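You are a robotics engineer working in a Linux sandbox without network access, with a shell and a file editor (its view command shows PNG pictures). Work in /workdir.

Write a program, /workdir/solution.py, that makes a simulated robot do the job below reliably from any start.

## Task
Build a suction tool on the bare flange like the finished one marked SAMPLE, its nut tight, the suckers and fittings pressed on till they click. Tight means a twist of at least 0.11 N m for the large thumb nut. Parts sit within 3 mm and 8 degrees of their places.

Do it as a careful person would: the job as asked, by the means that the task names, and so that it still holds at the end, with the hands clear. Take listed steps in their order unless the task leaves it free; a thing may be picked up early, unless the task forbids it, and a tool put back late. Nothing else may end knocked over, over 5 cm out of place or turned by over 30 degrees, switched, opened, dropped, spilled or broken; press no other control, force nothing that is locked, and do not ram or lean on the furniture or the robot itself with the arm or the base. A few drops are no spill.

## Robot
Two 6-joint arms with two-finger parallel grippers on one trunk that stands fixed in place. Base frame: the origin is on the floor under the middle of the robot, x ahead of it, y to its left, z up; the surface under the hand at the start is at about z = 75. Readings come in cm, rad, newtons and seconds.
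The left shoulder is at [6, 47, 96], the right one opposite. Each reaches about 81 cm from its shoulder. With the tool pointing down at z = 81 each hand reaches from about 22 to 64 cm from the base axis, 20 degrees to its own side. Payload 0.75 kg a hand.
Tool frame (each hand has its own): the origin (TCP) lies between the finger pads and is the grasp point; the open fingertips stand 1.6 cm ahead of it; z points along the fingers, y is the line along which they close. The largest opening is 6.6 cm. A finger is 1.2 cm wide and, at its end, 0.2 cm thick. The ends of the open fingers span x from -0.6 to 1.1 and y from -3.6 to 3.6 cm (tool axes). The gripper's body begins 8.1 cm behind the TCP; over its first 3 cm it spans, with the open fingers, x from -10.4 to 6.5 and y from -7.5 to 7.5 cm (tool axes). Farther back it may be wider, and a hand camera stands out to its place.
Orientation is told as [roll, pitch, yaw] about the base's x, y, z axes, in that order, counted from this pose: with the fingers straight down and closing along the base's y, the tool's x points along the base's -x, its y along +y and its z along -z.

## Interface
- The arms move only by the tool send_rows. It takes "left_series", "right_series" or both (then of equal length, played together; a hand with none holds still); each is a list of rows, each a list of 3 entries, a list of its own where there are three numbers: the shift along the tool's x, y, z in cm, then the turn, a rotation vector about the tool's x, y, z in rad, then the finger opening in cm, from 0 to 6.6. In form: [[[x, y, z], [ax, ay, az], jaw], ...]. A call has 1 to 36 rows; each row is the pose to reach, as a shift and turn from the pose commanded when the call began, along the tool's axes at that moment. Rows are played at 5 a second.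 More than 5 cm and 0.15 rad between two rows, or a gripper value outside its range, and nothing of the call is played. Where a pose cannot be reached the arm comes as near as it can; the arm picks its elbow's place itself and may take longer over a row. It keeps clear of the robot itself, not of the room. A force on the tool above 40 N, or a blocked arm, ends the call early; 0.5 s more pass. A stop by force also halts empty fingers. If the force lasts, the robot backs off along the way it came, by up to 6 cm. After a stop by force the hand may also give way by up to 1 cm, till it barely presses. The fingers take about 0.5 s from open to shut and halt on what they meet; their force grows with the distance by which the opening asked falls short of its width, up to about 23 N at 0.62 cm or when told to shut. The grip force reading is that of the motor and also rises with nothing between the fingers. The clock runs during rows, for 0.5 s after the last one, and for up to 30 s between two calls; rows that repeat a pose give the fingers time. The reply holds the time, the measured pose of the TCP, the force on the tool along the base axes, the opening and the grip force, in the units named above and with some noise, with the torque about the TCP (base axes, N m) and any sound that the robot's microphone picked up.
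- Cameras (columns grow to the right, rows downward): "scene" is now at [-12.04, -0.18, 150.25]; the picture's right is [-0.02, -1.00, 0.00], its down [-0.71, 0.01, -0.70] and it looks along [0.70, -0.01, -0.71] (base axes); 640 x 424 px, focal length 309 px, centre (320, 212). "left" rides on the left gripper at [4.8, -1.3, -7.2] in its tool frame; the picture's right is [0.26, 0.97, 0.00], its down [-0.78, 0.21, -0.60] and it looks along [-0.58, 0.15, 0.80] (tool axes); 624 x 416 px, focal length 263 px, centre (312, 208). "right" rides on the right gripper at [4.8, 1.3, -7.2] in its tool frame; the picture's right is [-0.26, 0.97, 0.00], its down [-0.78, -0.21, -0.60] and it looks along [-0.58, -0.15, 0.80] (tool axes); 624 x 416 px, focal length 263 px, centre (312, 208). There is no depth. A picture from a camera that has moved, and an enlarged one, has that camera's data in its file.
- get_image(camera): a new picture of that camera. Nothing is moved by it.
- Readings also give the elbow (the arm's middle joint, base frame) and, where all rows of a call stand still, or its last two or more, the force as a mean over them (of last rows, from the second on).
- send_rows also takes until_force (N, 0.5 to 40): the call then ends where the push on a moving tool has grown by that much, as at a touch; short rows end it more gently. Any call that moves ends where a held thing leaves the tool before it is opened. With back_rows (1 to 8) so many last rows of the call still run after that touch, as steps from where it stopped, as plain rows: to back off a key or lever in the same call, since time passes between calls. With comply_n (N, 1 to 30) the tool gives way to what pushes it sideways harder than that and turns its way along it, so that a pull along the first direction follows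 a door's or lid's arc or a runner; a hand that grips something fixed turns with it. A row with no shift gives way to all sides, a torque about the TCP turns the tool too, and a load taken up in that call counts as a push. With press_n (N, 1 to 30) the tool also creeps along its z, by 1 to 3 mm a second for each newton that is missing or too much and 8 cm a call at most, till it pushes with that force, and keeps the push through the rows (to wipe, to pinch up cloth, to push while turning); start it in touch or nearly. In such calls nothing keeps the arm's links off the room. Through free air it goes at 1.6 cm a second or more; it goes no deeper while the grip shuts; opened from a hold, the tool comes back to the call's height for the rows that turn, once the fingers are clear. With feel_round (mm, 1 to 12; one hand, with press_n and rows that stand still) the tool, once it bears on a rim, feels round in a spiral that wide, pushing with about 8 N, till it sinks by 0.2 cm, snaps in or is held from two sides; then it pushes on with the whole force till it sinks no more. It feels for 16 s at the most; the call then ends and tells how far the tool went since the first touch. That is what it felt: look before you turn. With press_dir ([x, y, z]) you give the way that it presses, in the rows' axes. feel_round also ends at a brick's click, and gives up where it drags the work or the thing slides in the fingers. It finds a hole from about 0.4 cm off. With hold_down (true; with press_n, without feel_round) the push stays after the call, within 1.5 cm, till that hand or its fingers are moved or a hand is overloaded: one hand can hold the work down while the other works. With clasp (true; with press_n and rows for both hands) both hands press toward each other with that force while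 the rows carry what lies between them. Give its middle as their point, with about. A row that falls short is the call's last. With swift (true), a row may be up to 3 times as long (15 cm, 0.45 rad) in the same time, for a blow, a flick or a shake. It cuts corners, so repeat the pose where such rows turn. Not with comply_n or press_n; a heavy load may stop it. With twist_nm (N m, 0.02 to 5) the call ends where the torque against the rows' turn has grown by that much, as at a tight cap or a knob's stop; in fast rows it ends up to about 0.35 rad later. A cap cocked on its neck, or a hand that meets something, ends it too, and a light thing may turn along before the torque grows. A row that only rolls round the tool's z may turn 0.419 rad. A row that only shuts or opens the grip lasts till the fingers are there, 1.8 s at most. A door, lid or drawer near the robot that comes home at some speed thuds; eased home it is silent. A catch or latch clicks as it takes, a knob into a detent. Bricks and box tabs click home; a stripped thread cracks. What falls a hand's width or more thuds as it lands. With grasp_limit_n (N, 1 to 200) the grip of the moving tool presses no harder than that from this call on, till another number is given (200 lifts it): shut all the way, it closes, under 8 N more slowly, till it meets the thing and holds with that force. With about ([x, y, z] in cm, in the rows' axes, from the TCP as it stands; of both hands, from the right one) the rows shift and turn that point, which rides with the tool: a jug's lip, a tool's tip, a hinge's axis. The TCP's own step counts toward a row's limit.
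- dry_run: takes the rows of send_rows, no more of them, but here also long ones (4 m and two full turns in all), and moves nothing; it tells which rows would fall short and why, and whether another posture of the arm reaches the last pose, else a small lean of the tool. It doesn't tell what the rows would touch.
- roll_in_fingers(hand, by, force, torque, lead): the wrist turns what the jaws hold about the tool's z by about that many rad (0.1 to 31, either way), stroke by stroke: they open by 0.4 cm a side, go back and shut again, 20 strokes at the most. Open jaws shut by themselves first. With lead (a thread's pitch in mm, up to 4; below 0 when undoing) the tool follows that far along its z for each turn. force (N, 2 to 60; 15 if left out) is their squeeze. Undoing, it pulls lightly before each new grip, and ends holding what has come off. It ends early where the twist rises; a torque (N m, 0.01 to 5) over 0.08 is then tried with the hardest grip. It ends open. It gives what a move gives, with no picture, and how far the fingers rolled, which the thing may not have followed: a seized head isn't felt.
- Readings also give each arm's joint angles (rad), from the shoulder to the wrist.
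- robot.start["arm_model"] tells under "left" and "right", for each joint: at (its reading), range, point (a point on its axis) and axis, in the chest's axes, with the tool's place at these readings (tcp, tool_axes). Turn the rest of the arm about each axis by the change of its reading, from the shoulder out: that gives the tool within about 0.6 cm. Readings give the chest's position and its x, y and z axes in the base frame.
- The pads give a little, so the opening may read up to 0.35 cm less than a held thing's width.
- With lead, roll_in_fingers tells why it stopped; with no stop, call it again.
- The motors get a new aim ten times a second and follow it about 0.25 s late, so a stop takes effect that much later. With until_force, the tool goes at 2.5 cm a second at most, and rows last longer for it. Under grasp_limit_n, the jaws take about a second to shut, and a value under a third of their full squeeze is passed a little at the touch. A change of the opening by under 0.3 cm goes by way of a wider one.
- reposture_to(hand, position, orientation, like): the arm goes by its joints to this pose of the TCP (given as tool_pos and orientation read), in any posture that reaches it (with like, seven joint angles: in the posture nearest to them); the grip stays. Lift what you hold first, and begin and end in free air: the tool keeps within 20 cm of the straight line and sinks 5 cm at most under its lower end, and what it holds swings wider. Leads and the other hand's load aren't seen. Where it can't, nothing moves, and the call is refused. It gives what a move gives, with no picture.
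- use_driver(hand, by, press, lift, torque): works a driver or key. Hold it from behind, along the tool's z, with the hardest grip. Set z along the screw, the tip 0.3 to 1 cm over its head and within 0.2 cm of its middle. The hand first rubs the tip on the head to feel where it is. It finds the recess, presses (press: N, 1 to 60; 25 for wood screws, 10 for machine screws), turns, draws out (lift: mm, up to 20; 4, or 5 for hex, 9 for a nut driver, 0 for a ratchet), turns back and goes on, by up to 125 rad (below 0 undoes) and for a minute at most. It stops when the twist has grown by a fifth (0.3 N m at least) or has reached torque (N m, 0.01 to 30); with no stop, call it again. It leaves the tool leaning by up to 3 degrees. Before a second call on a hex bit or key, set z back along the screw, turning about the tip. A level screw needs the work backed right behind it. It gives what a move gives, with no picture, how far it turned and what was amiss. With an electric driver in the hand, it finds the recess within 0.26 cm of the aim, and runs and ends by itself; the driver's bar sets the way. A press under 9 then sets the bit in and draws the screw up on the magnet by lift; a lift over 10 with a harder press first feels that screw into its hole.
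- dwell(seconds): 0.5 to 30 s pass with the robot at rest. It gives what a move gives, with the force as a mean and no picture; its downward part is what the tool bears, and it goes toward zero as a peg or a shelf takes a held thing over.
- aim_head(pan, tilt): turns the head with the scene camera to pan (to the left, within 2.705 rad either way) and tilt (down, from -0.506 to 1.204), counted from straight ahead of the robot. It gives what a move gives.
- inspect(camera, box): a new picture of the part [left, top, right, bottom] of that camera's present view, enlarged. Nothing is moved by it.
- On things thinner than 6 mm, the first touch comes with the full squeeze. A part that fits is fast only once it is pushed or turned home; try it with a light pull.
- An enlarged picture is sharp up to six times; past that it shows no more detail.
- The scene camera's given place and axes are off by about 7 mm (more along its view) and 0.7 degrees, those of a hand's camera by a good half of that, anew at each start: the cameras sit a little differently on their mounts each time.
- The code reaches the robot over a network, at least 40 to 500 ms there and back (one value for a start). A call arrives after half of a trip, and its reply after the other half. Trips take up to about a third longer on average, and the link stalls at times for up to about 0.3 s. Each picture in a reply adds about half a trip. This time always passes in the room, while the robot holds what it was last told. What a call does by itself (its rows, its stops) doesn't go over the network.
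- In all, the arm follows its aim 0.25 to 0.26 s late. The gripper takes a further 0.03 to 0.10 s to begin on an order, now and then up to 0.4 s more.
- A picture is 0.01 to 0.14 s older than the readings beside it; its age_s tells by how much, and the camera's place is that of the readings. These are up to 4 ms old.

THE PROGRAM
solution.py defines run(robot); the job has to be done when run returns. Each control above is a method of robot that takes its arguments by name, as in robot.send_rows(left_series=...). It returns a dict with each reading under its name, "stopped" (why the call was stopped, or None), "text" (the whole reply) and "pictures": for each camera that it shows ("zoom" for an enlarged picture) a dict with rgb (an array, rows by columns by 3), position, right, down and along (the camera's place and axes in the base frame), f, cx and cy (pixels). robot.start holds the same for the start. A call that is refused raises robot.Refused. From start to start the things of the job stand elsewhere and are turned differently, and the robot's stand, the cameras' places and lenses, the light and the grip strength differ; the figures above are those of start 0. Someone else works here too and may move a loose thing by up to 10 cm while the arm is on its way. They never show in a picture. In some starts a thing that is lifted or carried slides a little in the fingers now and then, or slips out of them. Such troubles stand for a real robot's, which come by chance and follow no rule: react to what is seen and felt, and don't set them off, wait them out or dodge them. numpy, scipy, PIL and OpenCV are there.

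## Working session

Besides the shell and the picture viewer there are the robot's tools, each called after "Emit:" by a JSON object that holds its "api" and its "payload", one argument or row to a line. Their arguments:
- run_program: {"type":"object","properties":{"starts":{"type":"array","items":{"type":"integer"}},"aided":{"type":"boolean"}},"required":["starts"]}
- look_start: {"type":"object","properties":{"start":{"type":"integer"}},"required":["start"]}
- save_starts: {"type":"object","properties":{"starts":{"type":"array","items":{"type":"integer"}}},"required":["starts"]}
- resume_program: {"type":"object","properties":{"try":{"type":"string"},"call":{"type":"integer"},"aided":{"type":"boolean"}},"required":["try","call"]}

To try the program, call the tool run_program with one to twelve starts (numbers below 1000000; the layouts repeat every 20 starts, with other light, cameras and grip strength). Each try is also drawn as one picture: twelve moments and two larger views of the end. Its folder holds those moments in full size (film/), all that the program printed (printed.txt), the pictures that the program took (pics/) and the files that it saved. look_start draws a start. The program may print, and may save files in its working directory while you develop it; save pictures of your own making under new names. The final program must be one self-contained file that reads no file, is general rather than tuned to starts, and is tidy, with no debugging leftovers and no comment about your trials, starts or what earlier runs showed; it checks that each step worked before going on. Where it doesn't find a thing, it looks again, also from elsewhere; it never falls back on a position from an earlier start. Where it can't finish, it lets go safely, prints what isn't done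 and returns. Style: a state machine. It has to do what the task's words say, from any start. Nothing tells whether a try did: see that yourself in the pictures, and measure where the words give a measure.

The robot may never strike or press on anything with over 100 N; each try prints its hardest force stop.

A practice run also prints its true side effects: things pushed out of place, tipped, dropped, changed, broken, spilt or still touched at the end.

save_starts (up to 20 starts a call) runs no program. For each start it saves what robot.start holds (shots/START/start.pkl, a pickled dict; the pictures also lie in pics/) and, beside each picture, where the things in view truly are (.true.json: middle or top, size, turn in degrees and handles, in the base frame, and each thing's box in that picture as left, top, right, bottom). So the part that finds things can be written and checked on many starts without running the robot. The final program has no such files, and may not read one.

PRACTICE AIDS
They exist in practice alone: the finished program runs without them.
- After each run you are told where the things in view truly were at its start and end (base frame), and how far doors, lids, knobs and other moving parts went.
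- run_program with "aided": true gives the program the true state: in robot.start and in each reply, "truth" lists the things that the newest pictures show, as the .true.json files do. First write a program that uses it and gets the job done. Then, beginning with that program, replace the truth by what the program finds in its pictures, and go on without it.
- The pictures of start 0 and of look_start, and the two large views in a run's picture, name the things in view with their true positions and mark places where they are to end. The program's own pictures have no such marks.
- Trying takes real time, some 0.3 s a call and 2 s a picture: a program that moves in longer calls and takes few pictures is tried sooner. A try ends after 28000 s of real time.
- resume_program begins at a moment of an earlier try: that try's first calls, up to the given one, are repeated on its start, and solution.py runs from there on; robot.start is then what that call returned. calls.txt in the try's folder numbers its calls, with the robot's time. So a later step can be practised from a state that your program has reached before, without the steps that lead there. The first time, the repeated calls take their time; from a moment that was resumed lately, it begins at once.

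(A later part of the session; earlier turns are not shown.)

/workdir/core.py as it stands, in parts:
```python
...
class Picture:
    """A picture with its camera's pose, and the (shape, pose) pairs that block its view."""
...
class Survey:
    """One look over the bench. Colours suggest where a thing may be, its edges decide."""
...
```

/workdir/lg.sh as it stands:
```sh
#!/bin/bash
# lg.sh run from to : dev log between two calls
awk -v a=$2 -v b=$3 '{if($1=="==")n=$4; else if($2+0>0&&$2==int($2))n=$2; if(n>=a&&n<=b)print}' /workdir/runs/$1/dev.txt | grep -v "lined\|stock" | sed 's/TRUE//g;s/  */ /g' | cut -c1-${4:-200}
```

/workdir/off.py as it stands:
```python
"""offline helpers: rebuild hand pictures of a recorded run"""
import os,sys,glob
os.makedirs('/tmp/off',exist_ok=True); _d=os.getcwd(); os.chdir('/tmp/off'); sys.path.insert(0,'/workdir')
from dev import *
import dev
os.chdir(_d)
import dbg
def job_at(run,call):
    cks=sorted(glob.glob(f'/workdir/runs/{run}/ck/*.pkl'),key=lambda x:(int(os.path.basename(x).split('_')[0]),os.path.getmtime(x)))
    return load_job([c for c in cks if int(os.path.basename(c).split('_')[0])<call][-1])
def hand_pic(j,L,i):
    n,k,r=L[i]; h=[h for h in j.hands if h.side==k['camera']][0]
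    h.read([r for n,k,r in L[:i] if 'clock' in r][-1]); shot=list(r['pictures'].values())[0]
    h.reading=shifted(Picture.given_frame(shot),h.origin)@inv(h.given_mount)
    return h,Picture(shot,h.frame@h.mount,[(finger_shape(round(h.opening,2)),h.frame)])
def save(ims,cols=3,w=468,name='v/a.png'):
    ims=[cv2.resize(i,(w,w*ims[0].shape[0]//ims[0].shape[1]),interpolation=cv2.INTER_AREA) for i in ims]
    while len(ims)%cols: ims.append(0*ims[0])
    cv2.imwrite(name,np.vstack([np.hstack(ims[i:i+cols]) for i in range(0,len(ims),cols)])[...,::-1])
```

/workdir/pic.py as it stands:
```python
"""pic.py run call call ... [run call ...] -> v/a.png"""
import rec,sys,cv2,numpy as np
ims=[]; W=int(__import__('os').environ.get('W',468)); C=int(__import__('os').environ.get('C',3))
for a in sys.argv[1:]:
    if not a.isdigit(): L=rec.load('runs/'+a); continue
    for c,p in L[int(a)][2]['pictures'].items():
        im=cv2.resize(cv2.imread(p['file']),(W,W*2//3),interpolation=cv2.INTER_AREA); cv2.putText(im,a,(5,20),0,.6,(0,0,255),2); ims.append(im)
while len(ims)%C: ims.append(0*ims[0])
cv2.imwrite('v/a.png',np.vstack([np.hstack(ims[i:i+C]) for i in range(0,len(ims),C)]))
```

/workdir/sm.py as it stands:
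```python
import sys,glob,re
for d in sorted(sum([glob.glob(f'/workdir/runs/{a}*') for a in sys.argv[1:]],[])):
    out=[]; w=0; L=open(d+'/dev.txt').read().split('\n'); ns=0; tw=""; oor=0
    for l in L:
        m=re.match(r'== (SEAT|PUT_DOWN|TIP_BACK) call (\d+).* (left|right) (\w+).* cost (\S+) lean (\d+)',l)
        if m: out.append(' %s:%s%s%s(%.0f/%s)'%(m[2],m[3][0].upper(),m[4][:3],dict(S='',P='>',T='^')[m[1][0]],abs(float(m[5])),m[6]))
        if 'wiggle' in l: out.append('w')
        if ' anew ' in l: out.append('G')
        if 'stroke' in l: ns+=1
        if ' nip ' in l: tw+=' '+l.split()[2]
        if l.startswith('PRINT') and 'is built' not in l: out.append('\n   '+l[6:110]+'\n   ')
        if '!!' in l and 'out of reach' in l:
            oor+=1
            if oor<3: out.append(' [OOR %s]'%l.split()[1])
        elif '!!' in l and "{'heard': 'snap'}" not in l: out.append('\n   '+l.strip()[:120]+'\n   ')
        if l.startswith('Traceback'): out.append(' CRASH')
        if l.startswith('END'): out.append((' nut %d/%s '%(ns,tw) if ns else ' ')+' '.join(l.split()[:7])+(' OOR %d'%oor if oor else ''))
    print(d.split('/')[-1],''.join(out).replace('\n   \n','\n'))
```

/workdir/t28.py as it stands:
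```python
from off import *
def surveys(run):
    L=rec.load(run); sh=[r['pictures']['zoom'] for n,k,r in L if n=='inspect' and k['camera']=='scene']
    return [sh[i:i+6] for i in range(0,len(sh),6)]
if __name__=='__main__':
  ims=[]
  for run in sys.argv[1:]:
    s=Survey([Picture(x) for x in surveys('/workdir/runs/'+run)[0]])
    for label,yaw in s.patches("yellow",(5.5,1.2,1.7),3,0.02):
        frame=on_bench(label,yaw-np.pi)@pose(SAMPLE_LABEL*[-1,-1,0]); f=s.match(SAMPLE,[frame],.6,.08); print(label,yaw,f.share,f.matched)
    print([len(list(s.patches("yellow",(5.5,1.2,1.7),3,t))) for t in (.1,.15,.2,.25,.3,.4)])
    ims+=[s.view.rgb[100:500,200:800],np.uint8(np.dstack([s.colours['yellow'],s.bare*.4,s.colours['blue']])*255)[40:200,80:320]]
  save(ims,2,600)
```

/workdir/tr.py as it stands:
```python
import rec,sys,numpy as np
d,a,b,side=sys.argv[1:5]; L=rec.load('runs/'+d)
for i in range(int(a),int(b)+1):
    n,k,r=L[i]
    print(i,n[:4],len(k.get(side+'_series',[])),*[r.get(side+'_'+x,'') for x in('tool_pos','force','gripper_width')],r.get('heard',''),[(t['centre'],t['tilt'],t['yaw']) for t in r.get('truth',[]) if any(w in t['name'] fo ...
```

Emit:
{"api": "run_program", "payload": {
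  "starts": [40,41,42,43,44,45,46,47,48,49],
  "aided": true
}}

```text
start 40: the program ran to its end; ended at 727 s after 536 calls; force stops 0; side effects: none; picture: runs/029_start40/film.png
truly, at the start (base frame, cm): bare tool flange middle [45.8, 4.5, 78.9], turned -97.0 degrees; red collar middle [42.7, -5.0, 76.2], turned 96.0 degrees; black cross arm middle [41.2, 20.7, 76.6], turned 124.0 degrees; white cross arm middle [35.3, 2.0, 76.1], turned -82.0 degrees; large thumb nut middle [51.5, -4.6, 75.7], turned -123.0 degrees; black hose fitting middle [44.4, -22.9, 76.2], turned 72.0 degrees; brass silencer middle [45.0, -9.1, 76.3], turned -160.0 degrees; blue sucker middle [28.8, 0.8, 76.1], turned -83.0 degrees; blue sucker middle [51.2, 14.6, 76.1], turned 141.0 degrees; blue sucker middle [31.6, -9.2, 76.1], turned 78.0 degrees; blue sucker middle [30.5, -20.5, 76.1], turned -99.0 degrees; small wooden holder middle [49.5, -17.0, 75.5], turned -90.0 degrees; short test block middle [60.0, -25.0, 78.7], turned -93.0 degrees; middle test block middle [68.0, -23.5, 79.5], turned -88.0 degrees
truly, at the end (base frame, cm): bare tool flange middle [36.7, 4.1, 78.9], turned -134.0 degrees; red collar middle [36.8, 4.1, 77.8], turned 7.0 degrees; black cross arm middle [36.7, 4.1, 80.6], turned -134.0 degrees; white cross arm middle [36.7, 4.1, 81.1], turned -44.0 degrees; large thumb nut middle [36.7, 4.1, 81.7], turned -142.0 degrees; black hose fitting middle [37.1, 8.7, 77.1], turned -62.0 degrees; brass silencer middle [32.1, 3.6, 77.1], turned 114.0 degrees; blue sucker middle [32.7, 8.0, 82.5], turned -143.0 degrees; blue sucker middle [40.6, 8.1, 82.5], turned 24.0 degrees; blue sucker middle [40.7, 0.2, 82.5], turned 111.0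 degrees; blue sucker middle [32.8, 0.1, 82.5], turned -102.0 degrees; small wooden holder middle [49.5, -17.0, 75.5], turned -90.0 degrees; short test block middle [60.0, -25.0, 78.7], turned -93.0 degrees; usb stick middle [56.4, -56.7, 75.4], turned -20.0 degrees
truly, parts that move: parts scale tare button slides from 0 (shut) to 2 (open) mm: -0 at the start, -0 to -0 on the way, -0 at the end

start 41: the program ran to its end; ended at 766 s after 589 calls; force stops 0; side effects: none; picture: runs/029_start41/film.png
truly, at the start (base frame, cm): bare tool flange middle [38.6, -0.3, 78.9], turned 17.0 degrees; red collar middle [37.0, 12.3, 76.2], turned -177.0 degrees; black cross arm middle [44.1, 14.6, 76.6], turned 101.0 degrees; white cross arm middle [23.9, 1.8, 76.1], turned -110.0 degrees; large thumb nut middle [29.4, -21.3, 75.7], turned 166.0 degrees; black hose fitting middle [38.3, -28.0, 76.2], turned -63.0 degrees; brass silencer middle [26.2, -27.1, 76.3], turned -22.0 degrees; blue sucker middle [33.5, 18.5, 76.1], turned 143.0 degrees; blue sucker middle [32.0, 11.1, 76.1], turned -174.0 degrees; blue sucker middle [24.8, -13.6, 76.1], turned -31.0 degrees; blue sucker middle [32.5, -16.4, 76.1], turned 20.0 degrees; small wooden holder middle [39.5, -17.0, 75.5], turned -90.0 degrees; short test block middle [50.0, -25.0, 78.7], turned -93.0 degrees; middle test block middle [58.0, -23.5, 79.5], turned -88.0 degrees; power switch middle [59.2, -33.2, 79.8], turned to 20.0 degrees (shut 0.0, open 20.0); down button middle [58.7, -37.7, 79.8], slid to -0.0 (shut 0.0, open 0.3)
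truly, at the end (base frame, cm): bare tool flange middle [33.4, -0.7, 78.9], turned 1.0 degrees; red collar middle [33.4, -0.8, 77.8], turned 123.0 degrees; black cross arm middle [33.5, -0.7, 80.6], turned -179.0 degrees; white cross arm middle [33.5, -0.7, 81.1], turned -89.0 degrees; large thumb nut middle [33.4, -0.7, 81.7], turned 107.0 degrees; black hose fitting middle [29.9, -3.8, 77.1], turned -47.0 degrees; brass silencer middle [37.1, -3.6, 77.1], turned 85.0 degrees; blue sucker middle [27.9, -0.8, 82.5], turned -175.0 degrees; blue sucker middle [33.3, 4.9, 82.5], turned 158.0 degrees; blue sucker middle [39.1, -0.6, 82.5], turned 158.0 degrees; blue sucker middle [33.6, -6.3, 82.5], turned 68.0 degrees; usb stick middle [46.4, -56.7, 75.4], turned -20.0 degrees; short test block middle [50.0, -25.0, 78.7], turned -93.0 degrees; speed dial middle [59.2, -45.3, 80.4], turned to 70.0 degrees (shut 0.0, open 70.0); probe button middle [59.1, -41.0, 79.8], slid to -0.0 (shut 0.0, open 0.3); down button middle [58.7, -37.7, 79.8], slid to -0.0 (shut 0.0, open 0.3)
truly, parts that move: power switch turns from 0 (shut) to 20 (open) degrees: 20 at the start, 20 to 20 on the way, 20 at the end; down button slides from 0 (shut) to 3 (open) mm: -0 at the start, -0 to -0 on the way, -0 at the end; speed dial turns from 0 (shut) to 70 (open) degrees: 70 at the start, 70 to 70 on the way, 70 at the end; probe button slides from 0 (shut) to 3 (open) mm: -0 at the start, -0 to -0 on the way, -0 at the end; parts scale tare button slides from 0 (shut) to 2 (open) mm: -0 at the start, -0 to -0 on the way, -0 at the end; emergency stop slides from 0 (shut) to 7 (open) mm: 0 at the start, 0 to 0 on the way, 0 at the end

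start 42: the program ran to its end; ended at 455 s after 289 calls; force stops 0; side effects: none; picture: runs/029_start42/film.png
truly, at the start (base frame, cm): bare tool flange middle [43.0, 8.6, 78.9], turned -88.0 degrees; red collar middle [29.9, 10.0, 76.2], turned -12.0 degrees; black cross arm middle [36.7, 26.5, 76.6], turned 178.0 degrees; white cross arm middle [34.4, -2.5, 76.1], turned -82.0 degrees; large thumb nut middle [28.5, -6.6, 75.7], turned 151.0 degrees; black hose fitting middle [44.5, -1.3, 76.2], turned 12.0 degrees; brass silencer middle [34.5, 11.7, 76.3], turned -170.0 degrees; blue sucker middle [24.7, 15.2, 76.1], turned -80.0 degrees; blue sucker middle [32.5, 16.1, 76.1], turned 3.0 degrees; blue sucker middle [37.1, -15.2, 76.1], turned -98.0 degrees; blue sucker middle [32.7, -23.5, 76.1], turned 67.0 degrees; small wooden holder middle [44.5, -12.0, 75.5], turned -90.0 degrees; short test block middle [55.0, -20.0, 78.7], turned -93.0 degrees; middle test block middle [63.0, -18.5, 79.5], turned -88.0 degrees; power switch middle [64.2, -28.2, 79.8], turned to 20.0 degrees (shut 0.0, open 20.0); tall test block middle [71.0, -20.0, 80.5], turned -82.0 degrees
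truly, at the end (base frame, cm): bare tool flange middle [43.1, 8.8, 78.9], turned -88.0 degrees; red collar middle [43.1, 8.8, 77.8], turned 6.0 degrees; black cross arm middle [43.1, 8.8, 80.6], turned 93.0 degrees; white cross arm middle [34.1, -1.9, 76.1], turned -81.0 degrees; large thumb nut middle [28.5, -6.6, 75.7], turned 151.0 degrees; black hose fitting middle [39.9, 12.3, 77.1], turned -180.0 degrees; brass silencer middle [40.2, 5.1, 77.1], turned -122.0 degrees; blue sucker middle [24.7, 15.2, 76.1], turned -80.0 degrees; blue sucker middle [32.5, 16.1, 76.1], turned 3.0 degrees; blue sucker middle [37.1, -15.2, 76.1], turned -98.0 degrees; blue sucker middle [32.7, -23.5, 76.1], turned 67.0 degrees; usb stick middle [51.4, -51.7, 75.4], turned -20.0 degrees; speed dial middle [64.2, -40.3, 80.4], turned to 70.0 degrees (shut 0.0, open 70.0); short test block middle [55.0, -20.0, 78.7], turned -93.0 degrees; probe button middle [64.1, -36.0, 79.8], slid to -0.0 (shut 0.0, open 0.3); down button middle [63.7, -32.7, 79.8], slid to -0.0 (shut 0.0, open 0.3)
truly, parts that move: power switch turns from 0 (shut) to 20 (open) degrees: 20 at the start, 20 to 20 on the way, 20 at the end; speed dial turns from 0 (shut) to 70 (open) degrees: 70 at the start, 70 to 70 on the way, 70 at the end; down button slides from 0 (shut) to 3 (open) mm: -0 at the start, -0 to -0 on the way, -0 at the end; probe button slides from 0 (shut) to 3 (open) mm: -0 at the start, -0 to -0 on the way, -0 at the end; parts scale tare button slides from 0 (shut) to 2 (open) mm: -0 at the start, -0 to -0 on the way, -0 at the end; emergency stop slides from 0 (shut) to 7 (open) mm: 0 at the start, 0 to 0 on the way, 0 at the end

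start 43: the program ran to its end; ended at 701 s after 531 calls; force stops 0; side effects: none; picture: runs/029_start43/film.png
truly, at the start (base frame, cm): bare tool flange middle [45.9, -9.7, 78.9], turned 109.0 degrees; red collar middle [27.9, -5.0, 76.2], turned 95.0 degrees; black cross arm middle [43.4, 20.6, 76.6], turned -77.0 degrees; white cross arm middle [29.6, -13.6, 76.1], turned 3.0 degrees; large thumb nut middle [37.2, 1.3, 75.7], turned -102.0 degrees; black hose fitting middle [31.6, -18.3, 76.2], turned 100.0 degrees; brass silencer middle [34.1, -37.3, 76.3], turned -145.0 degrees; blue sucker middle [36.8, 17.7, 76.1], turned 138.0 degrees; blue sucker middle [36.1, 11.6, 76.1], turned -90.0 degrees; blue sucker middle [45.6, 8.0, 76.1], turned 99.0 degrees; blue sucker middle [31.5, -27.6, 76.1], turned -175.0 degrees; small wooden holder middle [44.5, -22.0, 75.5], turned -90.0 degrees; short test block middle [55.0, -30.0, 78.7], turned -93.0 degrees; middle test block middle [63.0, -28.5, 79.5], turned -88.0 degrees; power switch middle [64.2, -38.2, 79.8], turned to 20.0 degrees (shut 0.0, open 20.0); down button middle [63.8, -42.7, 79.8], slid to -0.0 (shut 0.0, open 0.3)
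truly, at the end (base frame, cm): bare tool flange middle [34.5, 1.7, 78.9], turned 95.0 degrees; red collar middle [34.5, 1.7, 77.8], turned 116.0 degrees; black cross arm middle [34.6, 1.7, 80.6], turned -84.0 degrees; white cross arm middle [34.6, 1.7, 81.1], turned 6.0 degrees; large thumb nut middle [34.5, 1.7, 81.7], turned -112.0 degrees; black hose fitting middle [37.9, -1.6, 77.1], turned 166.0 degrees; brass silencer middle [37.2, 5.6, 77.1], turned 86.0 degrees; blue sucker middle [40.1, 2.4, 82.5], turned 27.0 degrees; blue sucker middle [29.0, 1.1, 82.5], turned 11.0 degrees; blue sucker middle [33.9, 7.3, 82.5], turned 119.0 degrees; blue sucker middle [35.2, -3.8, 82.5], turned -136.0 degrees; short test block middle [55.0, -30.0, 78.7], turned -93.0 degrees; small wooden holder middle [44.5, -22.0, 75.5], turned -90.0 degrees; usb stick middle [51.4, -61.7, 75.4], turned -20.0 degrees; down button middle [63.8, -42.7, 79.8], slid to -0.0 (shut 0.0, open 0.3); probe button middle [64.1, -46.0, 79.8], slid to -0.0 (shut 0.0, open 0.3)
truly, parts that move: power switch turns from 0 (shut) to 20 (open) degrees: 20 at the start, 20 to 20 on the way, 20 at the end; down button slides from 0 (shut) to 3 (open) mm: -0 at the start, -0 to -0 on the way, -0 at the end; probe button slides from 0 (shut) to 3 (open) mm: -0 at the start, -0 to -0 on the way, -0 at the end; parts scale tare button slides from 0 (shut) to 2 (open) mm: -0 at the start, -0 to -0 on the way, -0 at the end; speed dial turns from 0 (shut) to 70 (open) degrees: 70 at the start, 70 to 70 on the way, 70 at the end

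start 44: the program ran to its end; ended at 830 s after 540 calls; force stops 0; side effects: none; picture: runs/029_start44/film.png
truly, at the start (base frame, cm): bare tool flange middle [41.3, 5.1, 78.9], turned 36.0 degrees; red collar middle [33.9, 17.7, 76.2], turned -5.0 degrees; black cross arm middle [29.4, 33.1, 76.6], turned 138.0 degrees; white cross arm middle [25.8, -15.2, 76.1], turned -97.0 degrees; large thumb nut middle [22.9, 0.6, 75.7], turned 164.0 degrees; black hose fitting middle [23.0, 20.9, 76.2], turned -40.0 degrees; brass silencer middle [22.4, -5.7, 76.3], turned 114.0 degrees; blue sucker middle [45.4, 18.5, 76.1], turned 166.0 degrees; blue sucker middle [27.7, 21.7, 76.1], turned 84.0 degrees; blue sucker middle [21.8, 6.2, 76.1], turned 24.0 degrees; blue sucker middle [33.2, -5.3, 76.1], turned 161.0 degrees; small wooden holder middle [39.5, -7.0, 75.5], turned -90.0 degrees; short test block middle [50.0, -15.0, 78.7], turned -93.0 degrees; lid middle [78.0, 37.0, 96.0], turned -90.0 degrees; plastic cup middle [73.0, 28.0, 80.0], turned -90.0 degrees; middle test block middle [58.0, -13.5, 79.5], turned -88.0 degrees
truly, at the end (base frame, cm): bare tool flange middle [33.0, 6.3, 78.9], turned 21.0 degrees; red collar middle [33.0, 6.4, 77.8], turned -41.0 degrees; black cross arm middle [33.0, 6.3, 80.6], turned 20.0 degrees; white cross arm middle [33.0, 6.3, 81.1], turned -70.0 degrees; large thumb nut middle [33.0, 6.3, 81.7], turned -83.0 degrees; black hose fitting middle [30.8, 2.2, 77.1], turned 178.0 degrees; brass silencer middle [37.5, 4.8, 77.1], turned 122.0 degrees; blue sucker middle [31.1, 11.6, 82.5], turned 89.0 degrees; blue sucker middle [38.3, 8.3, 82.5], turned -20.0 degrees; blue sucker middle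 [35.0, 1.1, 82.5], turned -60.0 degrees; blue sucker middle [27.8, 4.3, 82.5], turned 147.0 degrees; usb stick middle [46.4, -46.7, 75.4], turned -20.0 degrees; speed dial middle [59.2, -35.3, 80.4], turned to 70.0 degrees (shut 0.0, open 70.0); probe button middle [59.1, -31.0, 79.8], slid to -0.0 (shut 0.0, open 0.3); down button middle [58.7, -27.7, 79.8], slid to -0.0 (shut 0.0, open 0.3); cycle button middle [62.0, -30.7, 79.8], slid to -0.0 (shut 0.0, open 0.3)
truly, parts that move: power switch turns from 0 (shut) to 20 (open) degrees: 20 at the start, 20 to 20 on the way, 20 at the end; down button slides from 0 (shut) to 3 (open) mm: -0 at the start, -0 to -0 on the way, -0 at the end; speed dial turns from 0 (shut) to 70 (open) degrees: 70 at the start, 70 to 70 on the way, 70 at the end; probe button slides from 0 (shut) to 3 (open) mm: -0 at the start, -0 to -0 on the way, -0 at the end; cycle button slides from 0 (shut) to 3 (open) mm: -0 at the start, -0 to -0 on the way, -0 at the end; parts scale tare button slides from 0 (shut) to 2 (open) mm: -0 at the start, -0 to -0 on the way, -0 at the end

start 45: the program ran to its end; ended at 803 s after 572 calls; force stops 0; side effects: none; picture: runs/029_start45/film.png
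truly, at the start (base frame, cm): bare tool flange middle [45.0, 1.0, 78.9], turned 100.0 degrees; red collar middle [35.0, -22.4, 76.2], turned 17.0 degrees; black cross arm middle [40.8, 21.9, 76.6], turned 107.0 degrees; white cross arm middle [33.8, -29.2, 76.1], turned 1.0 degrees; large thumb nut middle [29.6, -18.1, 75.7], turned 150.0 degrees; black hose fitting middle [38.5, -15.6, 76.2], turned 77.0 degrees; blue sucker middle [27.9, 21.3, 76.1], turned -105.0 degrees; blue sucker middle [31.1, -9.9, 76.1], turned -44.0 degrees; blue sucker middle [28.9, 4.2, 76.1], turned 138.0 degrees; blue sucker middle [24.7, -15.5, 76.1], turned -79.0 degrees; small wooden holder middle [44.5, -17.0, 75.5], turned -90.0 degrees; short test block middle [55.0, -25.0, 78.7], turned -93.0 degrees; middle test block middle [63.0, -23.5, 79.5], turned -88.0 degrees
truly, at the end (base frame, cm): bare tool flange middle [35.9, -2.4, 78.9], turned 95.0 degrees; black cross arm middle [35.8, -2.4, 80.6], turned 94.0 degrees; white cross arm middle [35.9, -2.4, 81.1], turned 4.0 degrees; large thumb nut middle [35.9, -2.4, 81.7], turned 140.0 degrees; black hose fitting middle [39.2, -5.7, 77.1], turned 159.0 degrees; brass silencer middle [38.5, 1.4, 77.1], turned -118.0 degrees; blue sucker middle [35.4, 3.1, 82.5], turned -152.0 degrees; blue sucker middle [30.3, -2.8, 82.5], turned -90.0 degrees; blue sucker middle [36.3, -8.0, 82.5], turned -95.0 degrees; blue sucker middle [41.5, -2.1, 82.5], turned 88.0 degrees; short test block middle [55.0, -25.0, 78.7], turned -93.0 degrees; small wooden holder middle [44.5, -17.0, 75.5], turned -90.0 degrees; usb stick middle [51.4, -56.7, 75.4], turned -20.0 degrees; down button middle [63.7, -37.7, 79.8], slid to -0.0 (shut 0.0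, open 0.3); probe button middle [64.1, -41.0, 79.8], slid to -0.0 (shut 0.0, open 0.3); speed dial middle [64.2, -45.3, 80.4], turned to 70.0 degrees (shut 0.0, open 70.0)
truly, parts that move: down button slides from 0 (shut) to 3 (open) mm: -0 at the start, -0 to -0 on the way, -0 at the end; speed dial turns from 0 (shut) to 70 (open) degrees: 70 at the start, 70 to 70 on the way, 70 at the end; probe button slides from 0 (shut) to 3 (open) mm: -0 at the start, -0 to -0 on the way, -0 at the end; parts scale tare button slides from 0 (shut) to 2 (open) mm: -0 at the start, -0 to -0 on the way, -0 at the end; power switch turns from 0 (shut) to 20 (open) degrees: 20 at the start, 20 to 20 on the way, 20 at the end

start 46: the program ran to its end; ended at 716 s after 541 calls; force stops 0; side effects: none; picture: runs/029_start46/film.png
truly, at the start (base frame, cm): bare tool flange middle [28.6, 2.7, 78.9], turned 7.0 degrees; red collar middle [44.9, 17.5, 76.2], turned -3.0 degrees; black cross arm middle [34.8, 25.9, 76.6], turned 91.0 degrees; white cross arm middle [33.3, -18.2, 76.1], turned 107.0 degrees; large thumb nut middle [37.1, -6.2, 75.7], turned 130.0 degrees; black hose fitting middle [31.6, -6.7, 76.2], turned -137.0 degrees; brass silencer middle [43.1, -22.4, 76.3], turned -169.0 degrees; blue sucker middle [42.2, 26.2, 76.1], turned 33.0 degrees; blue sucker middle [25.6, 17.1, 76.1], turned 77.0 degrees; blue sucker middle [45.7, 2.9, 76.1], turned -61.0 degrees; blue sucker middle [40.6, 5.8, 76.1], turned 105.0 degrees; small wooden holder middle [44.5, -12.0, 75.5], turned -90.0 degrees; short test block middle [55.0, -20.0, 78.7], turned -93.0 degrees; middle test block middle [63.0, -18.5, 79.5], turned -88.0 degrees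; power switch middle [64.2, -28.2, 79.8], turned to 20.0 degrees (shut 0.0, open 20.0); down button middle [63.8, -32.7, 79.8], slid to -0.0 (shut 0.0, open 0.3)
truly, at the end (base frame, cm): bare tool flange middle [27.9, 4.6, 78.9], turned -11.0 degrees; black cross arm middle [27.9, 4.6, 80.6], turned 170.0 degrees; white cross arm middle [27.9, 4.6, 81.1], turned 79.0 degrees; large thumb nut middle [27.9, 4.6, 81.7], turned 120.0 degrees; black hose fitting middle [23.8, 2.3, 77.1], turned 137.0 degrees; brass silencer middle [30.9, 0.9, 77.1], turned -89.0 degrees; blue sucker middle [26.8, -1.0, 82.5], turned 123.0 degrees; blue sucker middle [33.4, 3.6, 82.5], turned 89.0 degrees; blue sucker middle [29.0, 10.0, 82.5], turned -106.0 degrees; blue sucker middle [22.5, 5.5, 82.5], turned -137.0 degrees; usb stick middle [51.4, -51.7, 75.4], turned -20.0 degrees; short test block middle [55.0, -20.0, 78.7], turned -93.0 degrees; speed dial middle [64.2, -40.3, 80.4], turned to 70.0 degrees (shut 0.0, open 70.0); probe button middle [64.1, -36.0, 79.8], slid to -0.0 (shut 0.0, open 0.3); small wooden holder middle [44.5, -12.0, 75.5], turned -90.0 degrees
truly, parts that move: power switch turns from 0 (shut) to 20 (open) degrees: 20 at the start, 20 to 20 on the way, 20 at the end; down button slides from 0 (shut) to 3 (open) mm: -0 at the start, -0 to -0 on the way, -0 at the end; speed dial turns from 0 (shut) to 70 (open) degrees: 70 at the start, 70 to 70 on the way, 70 at the end; probe button slides from 0 (shut) to 3 (open) mm: -0 at the start, -0 to -0 on the way, -0 at the end; parts scale tare button slides from 0 (shut) to 2 (open) mm: -0 at the start, -0 to -0 on the way, -0 at the end

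start 47: the program ran to its end; ended at 944 s after 512 calls; force stops 0; side effects: none; picture: runs/029_start47/film.png
truly, at the start (base frame, cm): bare tool flange middle [36.7, 2.4, 78.9], turned 92.0 degrees; red collar middle [27.3, 3.2, 76.2], turned 134.0 degrees; black cross arm middle [28.1, 16.3, 76.6], turned -103.0 degrees; white cross arm middle [27.4, -20.1, 76.1], turned 59.0 degrees; large thumb nut middle [46.9, -26.1, 75.7], turned 141.0 degrees; black hose fitting middle [35.8, -18.6, 76.2], turned -72.0 degrees; brass silencer middle [44.1, 3.5, 76.3], turned 63.0 degrees; blue sucker middle [52.4, 5.8, 76.1], turned 130.0 degrees; blue sucker middle [37.2, 14.8, 76.1], turned -80.0 degrees; blue sucker middle [37.4, -9.3, 76.1], turned 35.0 degrees; blue sucker middle [45.8, -4.0, 76.1], turned 74.0 degrees; small wooden holder middle [44.5, -17.0, 75.5], turned -90.0 degrees; short test block middle [55.0, -25.0, 78.7], turned -93.0 degrees; middle test block middle [63.0, -23.5, 79.5], turned -88.0 degrees; power switch middle [64.2, -33.2, 79.8], turned to 20.0 degrees (shut 0.0, open 20.0); down button middle [63.7, -37.7, 79.8], slid to -0.0 (shut 0.0, open 0.3)
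truly, at the end (base frame, cm): bare tool flange middle [36.6, 4.1, 78.9], turned 59.0 degrees; red collar middle [36.6, 4.0, 77.8], turned 59.0 degrees; black cross arm middle [36.6, 4.1, 80.6], turned -122.0 degrees; white cross arm middle [36.6, 4.1, 81.1], turned 149.0 degrees; large thumb nut middle [36.6, 4.1, 81.7], turned 124.0 degrees; black hose fitting middle [37.4, -0.5, 77.1], turned -43.0 degrees; brass silencer middle [41.0, 5.7, 77.1], turned -30.0 degrees; blue sucker middle [31.8, 7.0, 82.6], turned 102.0 degrees; blue sucker middle [39.6, 8.8, 82.5], turned -112.0 degrees; blue sucker middle [33.7, -0.6, 82.5], turned 45.0 degrees; blue sucker middle [41.4, 1.2, 82.5], turned 69.0 degrees; usb stick middle [51.4, -56.7, 75.4], turned -20.0 degrees; short test block middle [55.0, -25.0, 78.7], turned -93.0 degrees; speed dial middle [64.2, -45.3, 80.4], turned to 70.0 degrees (shut 0.0, open 70.0); probe button middle [64.1, -41.0, 79.8], slid to -0.0 (shut 0.0, open 0.3); down button middle [63.7, -37.7, 79.8], slid to -0.0 (shut 0.0, open 0.3)
truly, parts that move: power switch turns from 0 (shut) to 20 (open) degrees: 20 at the start, 20 to 20 on the way, 20 at the end; down button slides from 0 (shut) to 3 (open) mm: -0 at the start, -0 to -0 on the way, -0 at the end; speed dial turns from 0 (shut) to 70 (open) degrees: 70 at the start, 70 to 70 on the way, 70 at the end; probe button slides from 0 (shut) to 3 (open) mm: -0 at the start, -0 to -0 on the way, -0 at the end; parts scale tare button slides from 0 (shut) to 2 (open) mm: -0 at the start, -0 to -0 on the way, -0 at the end; emergency stop slides from 0 (shut) to 7 (open) mm: 0 at the start, 0 to 0 on the way, 0 at the end

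start 48: the program ran to its end; ended at 759 s after 533 calls; force stops 0; side effects: none; picture: runs/029_start48/film.png
truly, at the start (base frame, cm): bare tool flange middle [44.5, 0.3, 78.9], turned -92.0 degrees; red collar middle [49.2, 9.2, 76.2], turned -90.0 degrees; black cross arm middle [34.1, 21.2, 76.6], turned 7.0 degrees; white cross arm middle [34.9, -11.9, 76.1], turned 91.0 degrees; large thumb nut middle [42.2, -27.6, 75.7], turned 8.0 degrees; black hose fitting middle [41.4, 9.3, 76.2], turned -1.0 degrees; brass silencer middle [51.6, -5.6, 76.3], turned -177.0 degrees; blue sucker middle [52.4, 17.4, 76.1], turned 79.0 degrees; blue sucker middle [35.1, 2.5, 76.1], turned -169.0 degrees; blue sucker middle [33.5, 10.7, 76.1], turned -21.0 degrees; blue sucker middle [35.9, -24.9, 76.1], turned -78.0 degrees; small wooden holder middle [49.5, -22.0, 75.5], turned -90.0 degrees; short test block middle [60.0, -30.0, 78.7], turned -93.0 degrees; middle test block middle [68.0, -28.5, 79.5], turned -88.0 degrees
truly, at the end (base frame, cm): bare tool flange middle [32.5, -1.3, 78.9], turned -117.0 degrees; red collar middle [32.5, -1.3, 77.8], turned -132.0 degrees; black cross arm middle [32.5, -1.3, 80.6], turned -117.0 degrees; white cross arm middle [32.5, -1.3, 81.1], turned -25.0 degrees; large thumb nut middle [32.5, -1.3, 81.7], turned 13.0 degrees; black hose fitting middle [31.4, 3.2, 77.1], turned -27.0 degrees; brass silencer middle [28.2, -3.2, 77.1], turned 172.0 degrees; blue sucker middle [27.4, 1.1, 82.5], turned 88.0 degrees; blue sucker middle [37.5, -3.7, 82.5], turned 25.0 degrees; blue sucker middle [35.0, 3.7, 82.5], turned -68.0 degrees; blue sucker middle [29.9, -6.4, 82.5], turned -49.0 degrees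; small wooden holder middle [49.5, -22.0, 75.5], turned -90.0 degrees; short test block middle [60.0, -30.0, 78.7], turned -93.0 degrees; usb stick middle [56.4, -61.7, 75.4], turned -20.0 degrees
truly, parts that move: parts scale tare button slides from 0 (shut) to 2 (open) mm: -0 at the start, -0 to -0 on the way, -0 at the end; power switch turns from 0 (shut) to 20 (open) degrees: 20 at the start, 20 to 20 on the way, 20 at the end; down button slides from 0 (shut) to 3 (open) mm: -0 at the start, -0 to -0 on the way, -0 at the end

start 49: the program ran to its end; ended at 868 s after 554 calls; force stops 0; side effects: none; picture: runs/029_start49/film.png
truly, at the start (base frame, cm): bare tool flange middle [35.1, 9.3, 78.9], turned -170.0 degrees; red collar middle [22.9, 6.9, 76.2], turned 55.0 degrees; black cross arm middle [48.8, 4.1, 76.6], turned -96.0 degrees; white cross arm middle [29.3, -14.1, 76.1], turned -63.0 degrees; large thumb nut middle [25.0, 16.0, 75.7], turned 144.0 degrees; black hose fitting middle [22.0, -2.6, 76.2], turned -3.0 degrees; brass silencer middle [27.0, -24.2, 76.3], turned -163.0 degrees; blue sucker middle [30.1, 31.2, 76.1], turned -21.0 degrees; blue sucker middle [39.3, 20.5, 76.1], turned -160.0 degrees; blue sucker middle [35.2, -0.5, 76.1], turned 90.0 degrees; blue sucker middle [33.7, 19.3, 76.1], turned 56.0 degrees; small wooden holder middle [39.5, -12.0, 75.5], turned -90.0 degrees; short test block middle [50.0, -20.0, 78.7], turned -93.0 degrees; middle test block middle [58.0, -18.5, 79.5], turned -88.0 degrees; power switch middle [59.2, -28.2, 79.8], turned to 20.0 degrees (shut 0.0, open 20.0); tall test block middle [66.0, -20.0, 80.5], turned -82.0 degrees
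truly, at the end (base frame, cm): bare tool flange middle [37.3, 3.8, 78.9], turned 155.0 degrees; red collar middle [37.3, 3.8, 77.8], turned 164.0 degrees; black cross arm middle [37.3, 3.8, 80.6], turned -24.0 degrees; white cross arm middle [37.3, 3.8, 81.1], turned 66.0 degrees; large thumb nut middle [37.3, 3.8, 81.7], turned 13.0 degrees; black hose fitting middle [41.8, 5.0, 77.1], turned 47.0 degrees; brass silencer middle [35.3, 8.1, 77.1], turned 94.0 degrees; blue sucker middle [42.4, 1.6, 82.5], turned 150.0 degrees; blue sucker middle [32.2, 6.1, 82.5], turned -152.0 degrees; blue sucker middle [35.1, -1.3, 82.5], turned 136.0 degrees; blue sucker middle [39.5, 8.9, 82.5], turned -12.0 degrees; usb stick middle [46.4, -51.7, 75.4], turned -20.0 degrees; speed dial middle [59.2, -40.3, 80.4], turned to 70.0 degrees (shut 0.0, open 70.0); probe button middle [59.1, -36.0, 79.8], slid to -0.0 (shut 0.0, open 0.3); down button middle [58.8, -32.7, 79.8], slid to -0.0 (shut 0.0, open 0.3); short test block middle [50.0, -20.0, 78.7], turned -93.0 degrees
truly, parts that move: power switch turns from 0 (shut) to 20 (open) degrees: 20 at the start, 20 to 20 on the way, 20 at the end; speed dial turns from 0 (shut) to 70 (open) degrees: 70 at the start, 70 to 70 on the way, 70 at the end; probe button slides from 0 (shut) to 3 (open) mm: -0 at the start, -0 to -0 on the way, -0 at the end; down button slides from 0 (shut) to 3 (open) mm: -0 at the start, -0 to -0 on the way, -0 at the end; parts scale tare button slides from 0 (shut) to 2 (open) mm: -0 at the start, -0 to -0 on the way, -0 at the end
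```

```bash
cd /workdir; for s in runs/029*; do python3 sm.py $(basename $s) | head -24; done
```

```text
029_start40  45:Lwhi>(0/1) 62:Lfla>(0/7) 80:Rhos(1/15) 102:Rsil(0/1)w
   137 pull test True
    149:Rred(1/7) 176:Lbla(5/9) 210:Lwhi(1/0) 252:Rthu(0/14) 418:Lsuc(0/7) 444:Rsuc(0/14) 473:Lsuc(0/0)w 505:Rsuc(0/2) nut 7/ 0.23 END call 536 t 726.7 real 862
029_start41  44:Rfla>(0/7) 61:Rhos(0/8) 86:Rsil(1/7)
   118 pull test True
    131:Lred(1/2) 158:Lbla>(0/14) 175:Lbla(1/1) 210:Lwhi>(0/8) 227:Lwhi(1/0)
   !! 262 {'stopped': 'stopped in row 4 (right hand): the held thing left the tool; the commanded pose is now the measured 
   262 PICK: stopped in row 4 (right hand): the held thing left the tool; the commanded pose is now the mea
   292 examined PLAN [ 28.82 -20.76] t0 [0.72 0.72 0.32] TRUE thu [29.4, -21.4] z75.0 tilt0 yaw166.0
    302:Rthu(0/1)w 472:Rsuc(0/4) 503:Lsuc(0/2) 532:Lsuc(0/2) 560:Rsuc(0/0) nut 7/ 0.29 END call 589 t 766.2 real 984
029_start42  46:Lfla>(0/8)
   50 PUT_DOWN: something lies under the flange 
    51:Lfla>(0/8) 68:Lfla>(0/7)
   72 PUT_DOWN: something lies under the flange 
    73:Lfla>(0/7)
   !! 89 {'stopped': 'stopped in row 4 (left hand): the held thing left the tool; the commanded pose is now the measured on
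   89 PICK: stopped in row 4 (left hand): the held thing left the tool; the commanded pose is now the measu
    111:Lhos(1/15) 135:Lsil(0/2) 157:Lred(1/1) 183:Lbla(1/2)
   207 EXAMINE: a pose lies out of reach 
   219 EXAMINE: a pose lies out of reach 
   229 EXAMINE: a pose lies out of reach 
   240 EXAMINE: a pose lies out of reach 
   250 EXAMINE: a pose lies out of reach 
   259 EXAMINE: a pose lies out of reach 
   270 EXAMINE: a pose lies out of reach 
   280 EXAMINE: a pose lies out of reach 
   289 EXAMINE: a pose lies out of reach 
   289 Not done: white cross arm on the post, thumb nut on the stud, first sucker on the black arm, second 
    END call 289 t 453.0 real 569
029_start43  45:Lthu>(0/1) 63:Rfla>(0/7) 80:Rhos(0/0) 106:Rsil(1/7)w 133:Rred(1/1) 161:Lbla(4/1)w 198:Rwhi(4/0) 235:Lthu(0/6) 416:Lsuc(0/7) 446:Lsuc(0/0) 471:Lsuc(0/8) 508:Rsuc(0/2) nut 7/ 0.19 END call 531 t 701.2 real 861
029_start44 
   13 CALIBRATE: the flange is not where it was seen 0.96/144 0.15/460
    59:Lfla>(0/1) 76:Lhos(0/7)w 102:Lsil(0/6)w 132:Lred(1/2)
   !! 157 {'stopped': 'stopped in row 4 (left hand): the held thing left the tool; the commanded pose is now the measured o
   157 PICK: stopped in row 4 (left hand): the held thing left the tool; the commanded pose is now the meas
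   187 examined PLAN [28.06 31.49] t0 [0.63 0.63 0.34] TRUE bla [29.3, 33.2] z75.0 tilt0 yaw138.0
    196:Lbla(1/1)www 241:Rwhi(5/0) 277:Lthu(0/1)w 423:Rsuc(0/8) 450:Lsuc(0/1)ww 483:Rsuc(0/6)w 517:Lsuc(0/1) nut 7/ 0.25 END call 540 t 829.8 real 977
029_start45  45:Lfla>(0/14) 63:Rhos(0/1)w
   83 PICK: the silencer is not where it was seen -0.00/83 -0.00/65
   97 examined PLAN [31.39 -1.89] t90 [0.56 0.56 0.55] TRUE sil [29.1, -0.7] z74.7 tilt95 yaw-10.0
    106:Lsil>(2/8)
   117 examined PLAN [32.87  8.47] t90 [0.6  0.59 0.59] TRUE sil [30.6, 9.7] z74.7 tilt95 yaw110.0
    126:Lsil(5/49)wwwwwwww 182:Rred(1/0)ww 217:Lbla(2/1)w 254:Rwhi(1/0)w 290:Rthu(0/1) 453:Rsuc(0/9) 484:Rsuc(0/13) 517:Rsuc(0/3) 549:Lsuc(0/1)w nut 7/ 0.21 END call 572 t 802.9 real 1017
029_start46 
   37 PICK: the hose fitting is not where it was seen 0.01/111 0.08/100
   51 examined PLAN [ 25.02 -11.91] t90 [0.71 0.71 0.7 ] TRUE hos [23.6, -10.8] z74.8 tilt90 yaw-63.0
    60:Rhos>(0/8)
   71 examined PLAN [29.86 -9.53] t90 [0.74 0.71 0.7 ] TRUE hos [28.4, -8.5] z74.8 tilt90 yaw29.0
    81:Rhos(4/44)w 107:Rsil(0/5)w 137:Lred(1/0)w 167:Lbla(1/8) 204:Rwhi(1/1) 239:Rthu(0/0) 436:Lsuc(0/1) 464:Lsuc(0/7) 492:Lsuc(0/7) 518:Lsuc(0/2) nut 7/ 0.29 END call 541 t 716.4 real 878
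029_start47  44:Rhos(0/7) 68:Lsil(1/7)wwG
   112 pull test True
    124:Lred(1/1)w 156:Lbla(1/1)w 194:Rwhi(2/0) 225:Rthu(0/13) 385:Lsuc(0/15) 415:Rsuc(0/15) 451:Lsuc(0/2) 482:Rsuc(0/2) nut 7/ 0.22 END call 512 t 943.4 real 1165
029_start48  45:Rwhi>(0/0) 63:Rsuc>(0/7) 81:Rfla>(0/15) 99:Lhos(0/0) 123:Rsil(3/14)w 154:Lred(1/7) 179:Lbla(2/9)w 217:Rwhi(1/1) 249:Rthu(0/0)w 416:Rsuc(0/1)w 450:Lsuc(0/1) 480:Lsuc(10/2) 509:Rsuc(0/2) nut 7/ 0.2 END call 533 t 758.7 real 953
029_start49 
   37 PICK: the sucker is not where it was seen 0.11/75 0.11/75
    56:Lfla>(0/1) 73:Lhos(1/15) 97:Rsil(1/14) 123:Lred(1/8) 150:Lbla>(0/8) 167:Lbla(1/0)w 206:Rwhi(5/1) 239:Lthu(0/1)
   403 examined PLAN [28.96 -1.86] t0 [0.87 0.87 0.27] TRUE suc [29.5, 0.1] z75.0 tilt0 yaw87.0
   408 examined PLAN [33.23 17.31] t0 [0.87 0.87 0.24] TRUE suc [33.7, 19.3] z75.0 tilt0 yaw56.0
   412 examined PLAN [29.52 29.22] t0 [0.88 0.88 0.25] TRUE suc [30.1, 31.2] z75.0 tilt0 yaw-21.0
   416 examined PLAN [38.85 18.57] t0 [0.89 0.89 0.27] TRUE suc [39.3, 20.5] z75.0 tilt0 yaw-160.0
    426:Lsuc(1/22)ww 466:Rsuc(0/7) 496:Lsuc(0/3)w 527:Lsuc(0/1) nut 7/ 0.2 END call 554 t 867.6 real 1041
```

```bash
cd /workdir && ./lg.sh 029_start42 30 112 170 | head -60; grep stock runs/029_start42/dev.txt | head -6 | cut -c1-330; python3 tr.py 029_start42 43 56 left flange
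```

```text
== PICK call 35 t 68.3 real 84 left flange cost 0.2 lean 7 head 2 [42.26 8.52 74.99] -> [36. 0. 75.] 
 sight 38 flange 0.88/380 [42.24 8.55 75.06] [ -0.01 0. -87.06] fla [43.0, 8.6] z75.0 tilt0 yaw-88.0
 sight 40 flange 0.87/386 [42.23 8.56 75.03] [ -0.05 -0.05 -87.04] fla [43.0, 8.6] z75.0 tilt0 yaw-88.0
 held 0.85/291 [0.41 0.06 0.92] [-7.9 0.1] w0.70 Fz -9.8
== PUT_DOWN call 46 t 89.8 real 103 left flange cost 0.1 lean 8 head 12 [42.17 8.63 76.61] -> [36. 0. 75.] 
PRINT 50 PUT_DOWN: something lies under the flange 
== RECOVER call 50 t 97.3 real 111 
== PUT_DOWN call 51 t 99.3 real 112 left flange cost 0.1 lean 8 head 2 [36. -0.39 78.56] -> [42.23 8.56 75.03] 
 release 55 [ 0.13 0.16 -0.02] [-0.4 -0.2 0.1] Fz 2.9
 sight 59 flange 0.84/349 [42.25 8.5 74.98] [ -0.02 0.04 -86.76] fla [43.0, 8.6] z75.0 tilt0 yaw-88.0
== PICK call 59 t 109.4 real 122 left flange cost 0.2 lean 8 head 2 [42.25 8.5 74.98] -> [36. 0. 75.] 
 sight 61 flange 0.89/382 [42.24 8.54 75.03] [ -0.05 0.01 -86.77] fla [43.0, 8.6] z75.0 tilt0 yaw-88.0
 sight 63 flange 0.87/385 [42.23 8.53 75.02] [ -0.04 -0.05 -86.8 ] fla [43.0, 8.6] z75.0 tilt0 yaw-88.0
 held 0.85/295 [0.2 0.06 1.08] [-7. 0.1] w0.73 Fz -9.6
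== PUT_DOWN call 68 t 126.1 real 135 left flange cost 0.1 lean 7 head 13 [42.06 8.69 76.37] -> [36. 0. 75.] 
PRINT 72 PUT_DOWN: something lies under the flange 
== RECOVER call 72 t 133.7 real 144 
== PUT_DOWN call 73 t 135.6 real 146 left flange cost 0.1 lean 7 head 2 [35.74 -0.13 78.12] -> [42.23 8.53 75.02] 
 release 77 [-0.06 0.3 -0.03] [-0.1 -0.3 0.2] Fz 3.9
 sight 81 flange 0.84/351 [42.36 8.62 74.98] [ -0.03 0.05 -86.71] fla [43.2, 8.7] z75.0 tilt0 yaw-88.0
== PICK call 81 t 145.5 real 156 left flange cost 0.2 lean 8 head 2 [42.36 8.62 74.98] -> [36. 0. 75.] 
 sight 83 flange 0.88/385 [42.37 8.63 75.07] [ -0.02 0.01 -86.66] fla [43.2, 8.7] z75.0 tilt0 yaw-88.0
 sight 85 flange 0.87/387 [42.35 8.63 75. ] [ -0.04 -0.02 -86.7 ] fla [43.2, 8.7] z75.0 tilt0 yaw-88.0
 !! 89 {'stopped': 'stopped in row 4 (left hand): the held thing left the tool; the commanded pose is now the measured one'}
PRINT 89 PICK: stopped in row 4 (left hand): the held thing left the tool; the commanded pose is now the measured one 
== RECOVER call 89 t 163.2 real 174 
 release 89 [-8.3 6.94 2.21] [ 0.2 -0.1 0.6] Fz 0.3
== SURVEY call 93 t 169.5 real 179 
== PICK call 102 t 174.8 real 200 left hose fitting cost 1.2 lean 15 head -160 [43.85 -1.31 75. ] -> [39.14 12.15 75.71] hose fitting in AIR IN
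 sight 104 hose f 0.65/139 [43.88 -1.24 74.98] [ -0.01 -0. 150. ] hos [44.5, -1.3] z75.0 tilt0 yaw12.0
 sight 106 hose f 0.64/139 [43.86 -1.24 74.94] [ -0.02 -0.01 150. ] hos [44.5, -1.3] z75.0 tilt0 yaw12.0
 held 0.72/117 [0.41 0.07 1.14] [14.8 0. ] w1.67 Fz -4.2
== SEAT call 111 t 201.2 real 224 left hose fitting cost 0.9 lean 15 head 2 [43.77 -1.09 76.04] -> [39.14 12.15 75.71] hose fitting in AIR IN
  stock True [('flang', [42.3, 8.5]), ('black', [35.6, 26.2]), ('white', [70.8, 7.9], 132), ('red c', [29.2, 9.7]), ('sucke', [32.6, -23.7]), ('sucke', [31.7, 15.8]), ('sucke', [24.0, 14.8]), ('sucke', [36.8, -15.3]), ('hose ', [43.8, -1.3]), ('silen', [33.7, 11.5]), ('thumb', [28.1, -6.8])]
  stock True [('flang', [42.4, 8.7]), ('black', [35.6, 26.2]), ('white', [70.8, 7.7], 132), ('red c', [29.2, 9.7]), ('sucke', [32.6, -23.7]), ('sucke', [24.0, 14.8]), ('sucke', [36.8, -15.3]), ('sucke', [31.7, 15.8]), ('hose ', [43.8, -1.3]), ('silen', [33.7, 11.5]), ('thumb', [28.1, -6.8])]
  stock True [('flang', [42.4, 8.8]), ('sucke', [32.6, -23.7]), ('sucke', [31.7, 15.8]), ('sucke', [24.0, 14.8]), ('sucke', [36.8, -15.3]), ('thumb', [28.1, -6.8])]
  stock True [('flang', [42.4, 8.8]), ('sucke', [32.6, -23.7]), ('sucke', [31.7, 15.8]), ('sucke', [24.0, 14.8]), ('sucke', [36.8, -15.3]), ('thumb', [28.1, -6.8]), ('white', [73.4, 7.2], 89)]
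  stock True [('flang', [42.4, 8.8]), ('white', [70.8, 7.4], 132), ('sucke', [32.6, -23.7]), ('sucke', [36.8, -15.3]), ('sucke', [24.0, 14.8]), ('sucke', [31.7, 15.8]), ('thumb', [28.1, -6.8])]
  stock True [('flang', [42.4, 8.8]), ('sucke', [32.6, -23.7]), ('sucke', [36.8, -15.3]), ('sucke', [24.0, 14.8]), ('sucke', [31.7, 15.8]), ('thumb', [28.1, -6.8])]
43 send 2 [43.49, 9.36, 82.98] [-2.9, 2.4, 1.2] 2.59  [([43.0, 8.6, 78.9], 0, -88.0)]
44 send 6 [43.5, 9.36, 82.97] [-3.5, 3.1, 0.8] 0.7  [([43.0, 8.6, 78.9], 0, -88.0)]
45 send 4 [43.41, 9.4, 84.56] [0.9, -0.5, -9.8] 0.7  [([43.0, 8.7, 80.5], 0, -88.0)]
46 insp 0     [([43.0, 8.7, 80.5], 0, -88.0)]
47 send 9 [37.06, 0.76, 86.49] [1.3, -0.9, -1.6] 0.7  [([36.5, -0.2, 82.4], 1, -88.0)]
48 insp 0     [([36.5, -0.2, 82.4], 1, -88.0)]
49 send 4 [37.33, 0.71, 84.55] [1.2, -2.3, 2.8] 0.7  [([36.4, 0.0, 80.5], 9, -89.0)]
50 send 10 [37.99, 0.84, 84.19] [-3.5, 6.2, 9.3] 0.78  [([36.8, 0.1, 80.2], 13, -89.0)]
51 send 6 [38.0, 0.88, 85.86] [2.0, -4.6, -8.7] 0.7  [([37.0, 0.3, 81.9], 11, -90.0)]
52 send 9 [43.76, 9.51, 84.69] [1.0, -1.0, -2.3] 0.7  [([42.9, 9.2, 80.7], 11, -90.0)]
53 insp 0     [([42.9, 9.2, 80.7], 11, -90.0)]
54 send 3 [43.5, 9.75, 83.19] [8.5, -7.7, -8.5] 0.7  [([43.1, 8.6, 79.3], 3, -88.0)]
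55 send 5 [43.64, 9.59, 82.73] [-2.2, 2.4, 2.9] 0.7  [([43.1, 8.5, 78.9], 0, -88.0)]
56 send 1 [43.58, 9.66, 82.72] [-2.2, 2.9, -1.5] 0.73  [([43.0, 8.6, 78.9], 0, -88.0)]
```

```bash
cd /workdir && python3 pic.py 029_start42 46 48 53 70
```

```text
(no output)
```

View /workdir/v/a.png

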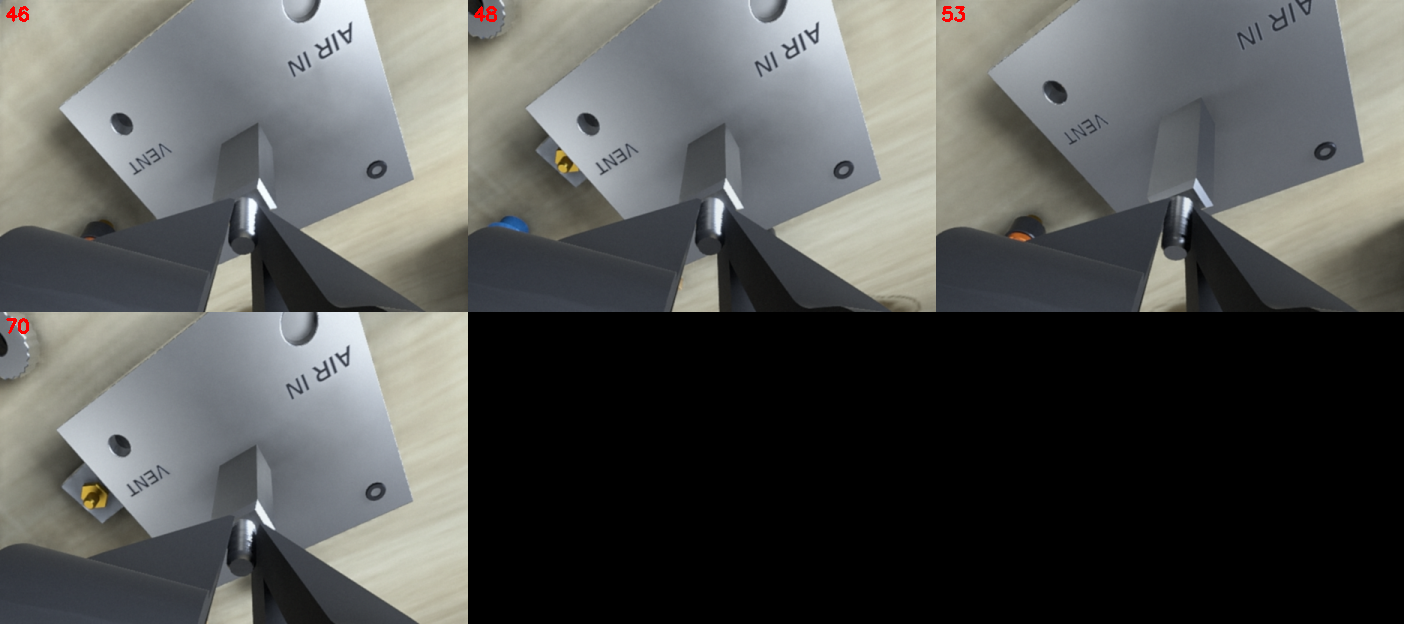

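```bash
cd /workdir && cat > t31.py <<'EOF'
from t28 import *
ims=[]
for run in sys.argv[1:]:
    s=Survey([Picture(x) for x in surveys(glob.glob('/workdir/runs/'+run)[0])[0]])
    ims+=[s.view.rgb[:750,200:1100],np.uint8(np.dstack([s.colours['grey'],s.bare*.4,s.colours['blue']])*255)[:300,80:440]]
save(ims,2,600)
EOF
python3 t31.py 029_start42 026_start930009
```

```text
(no output)
```

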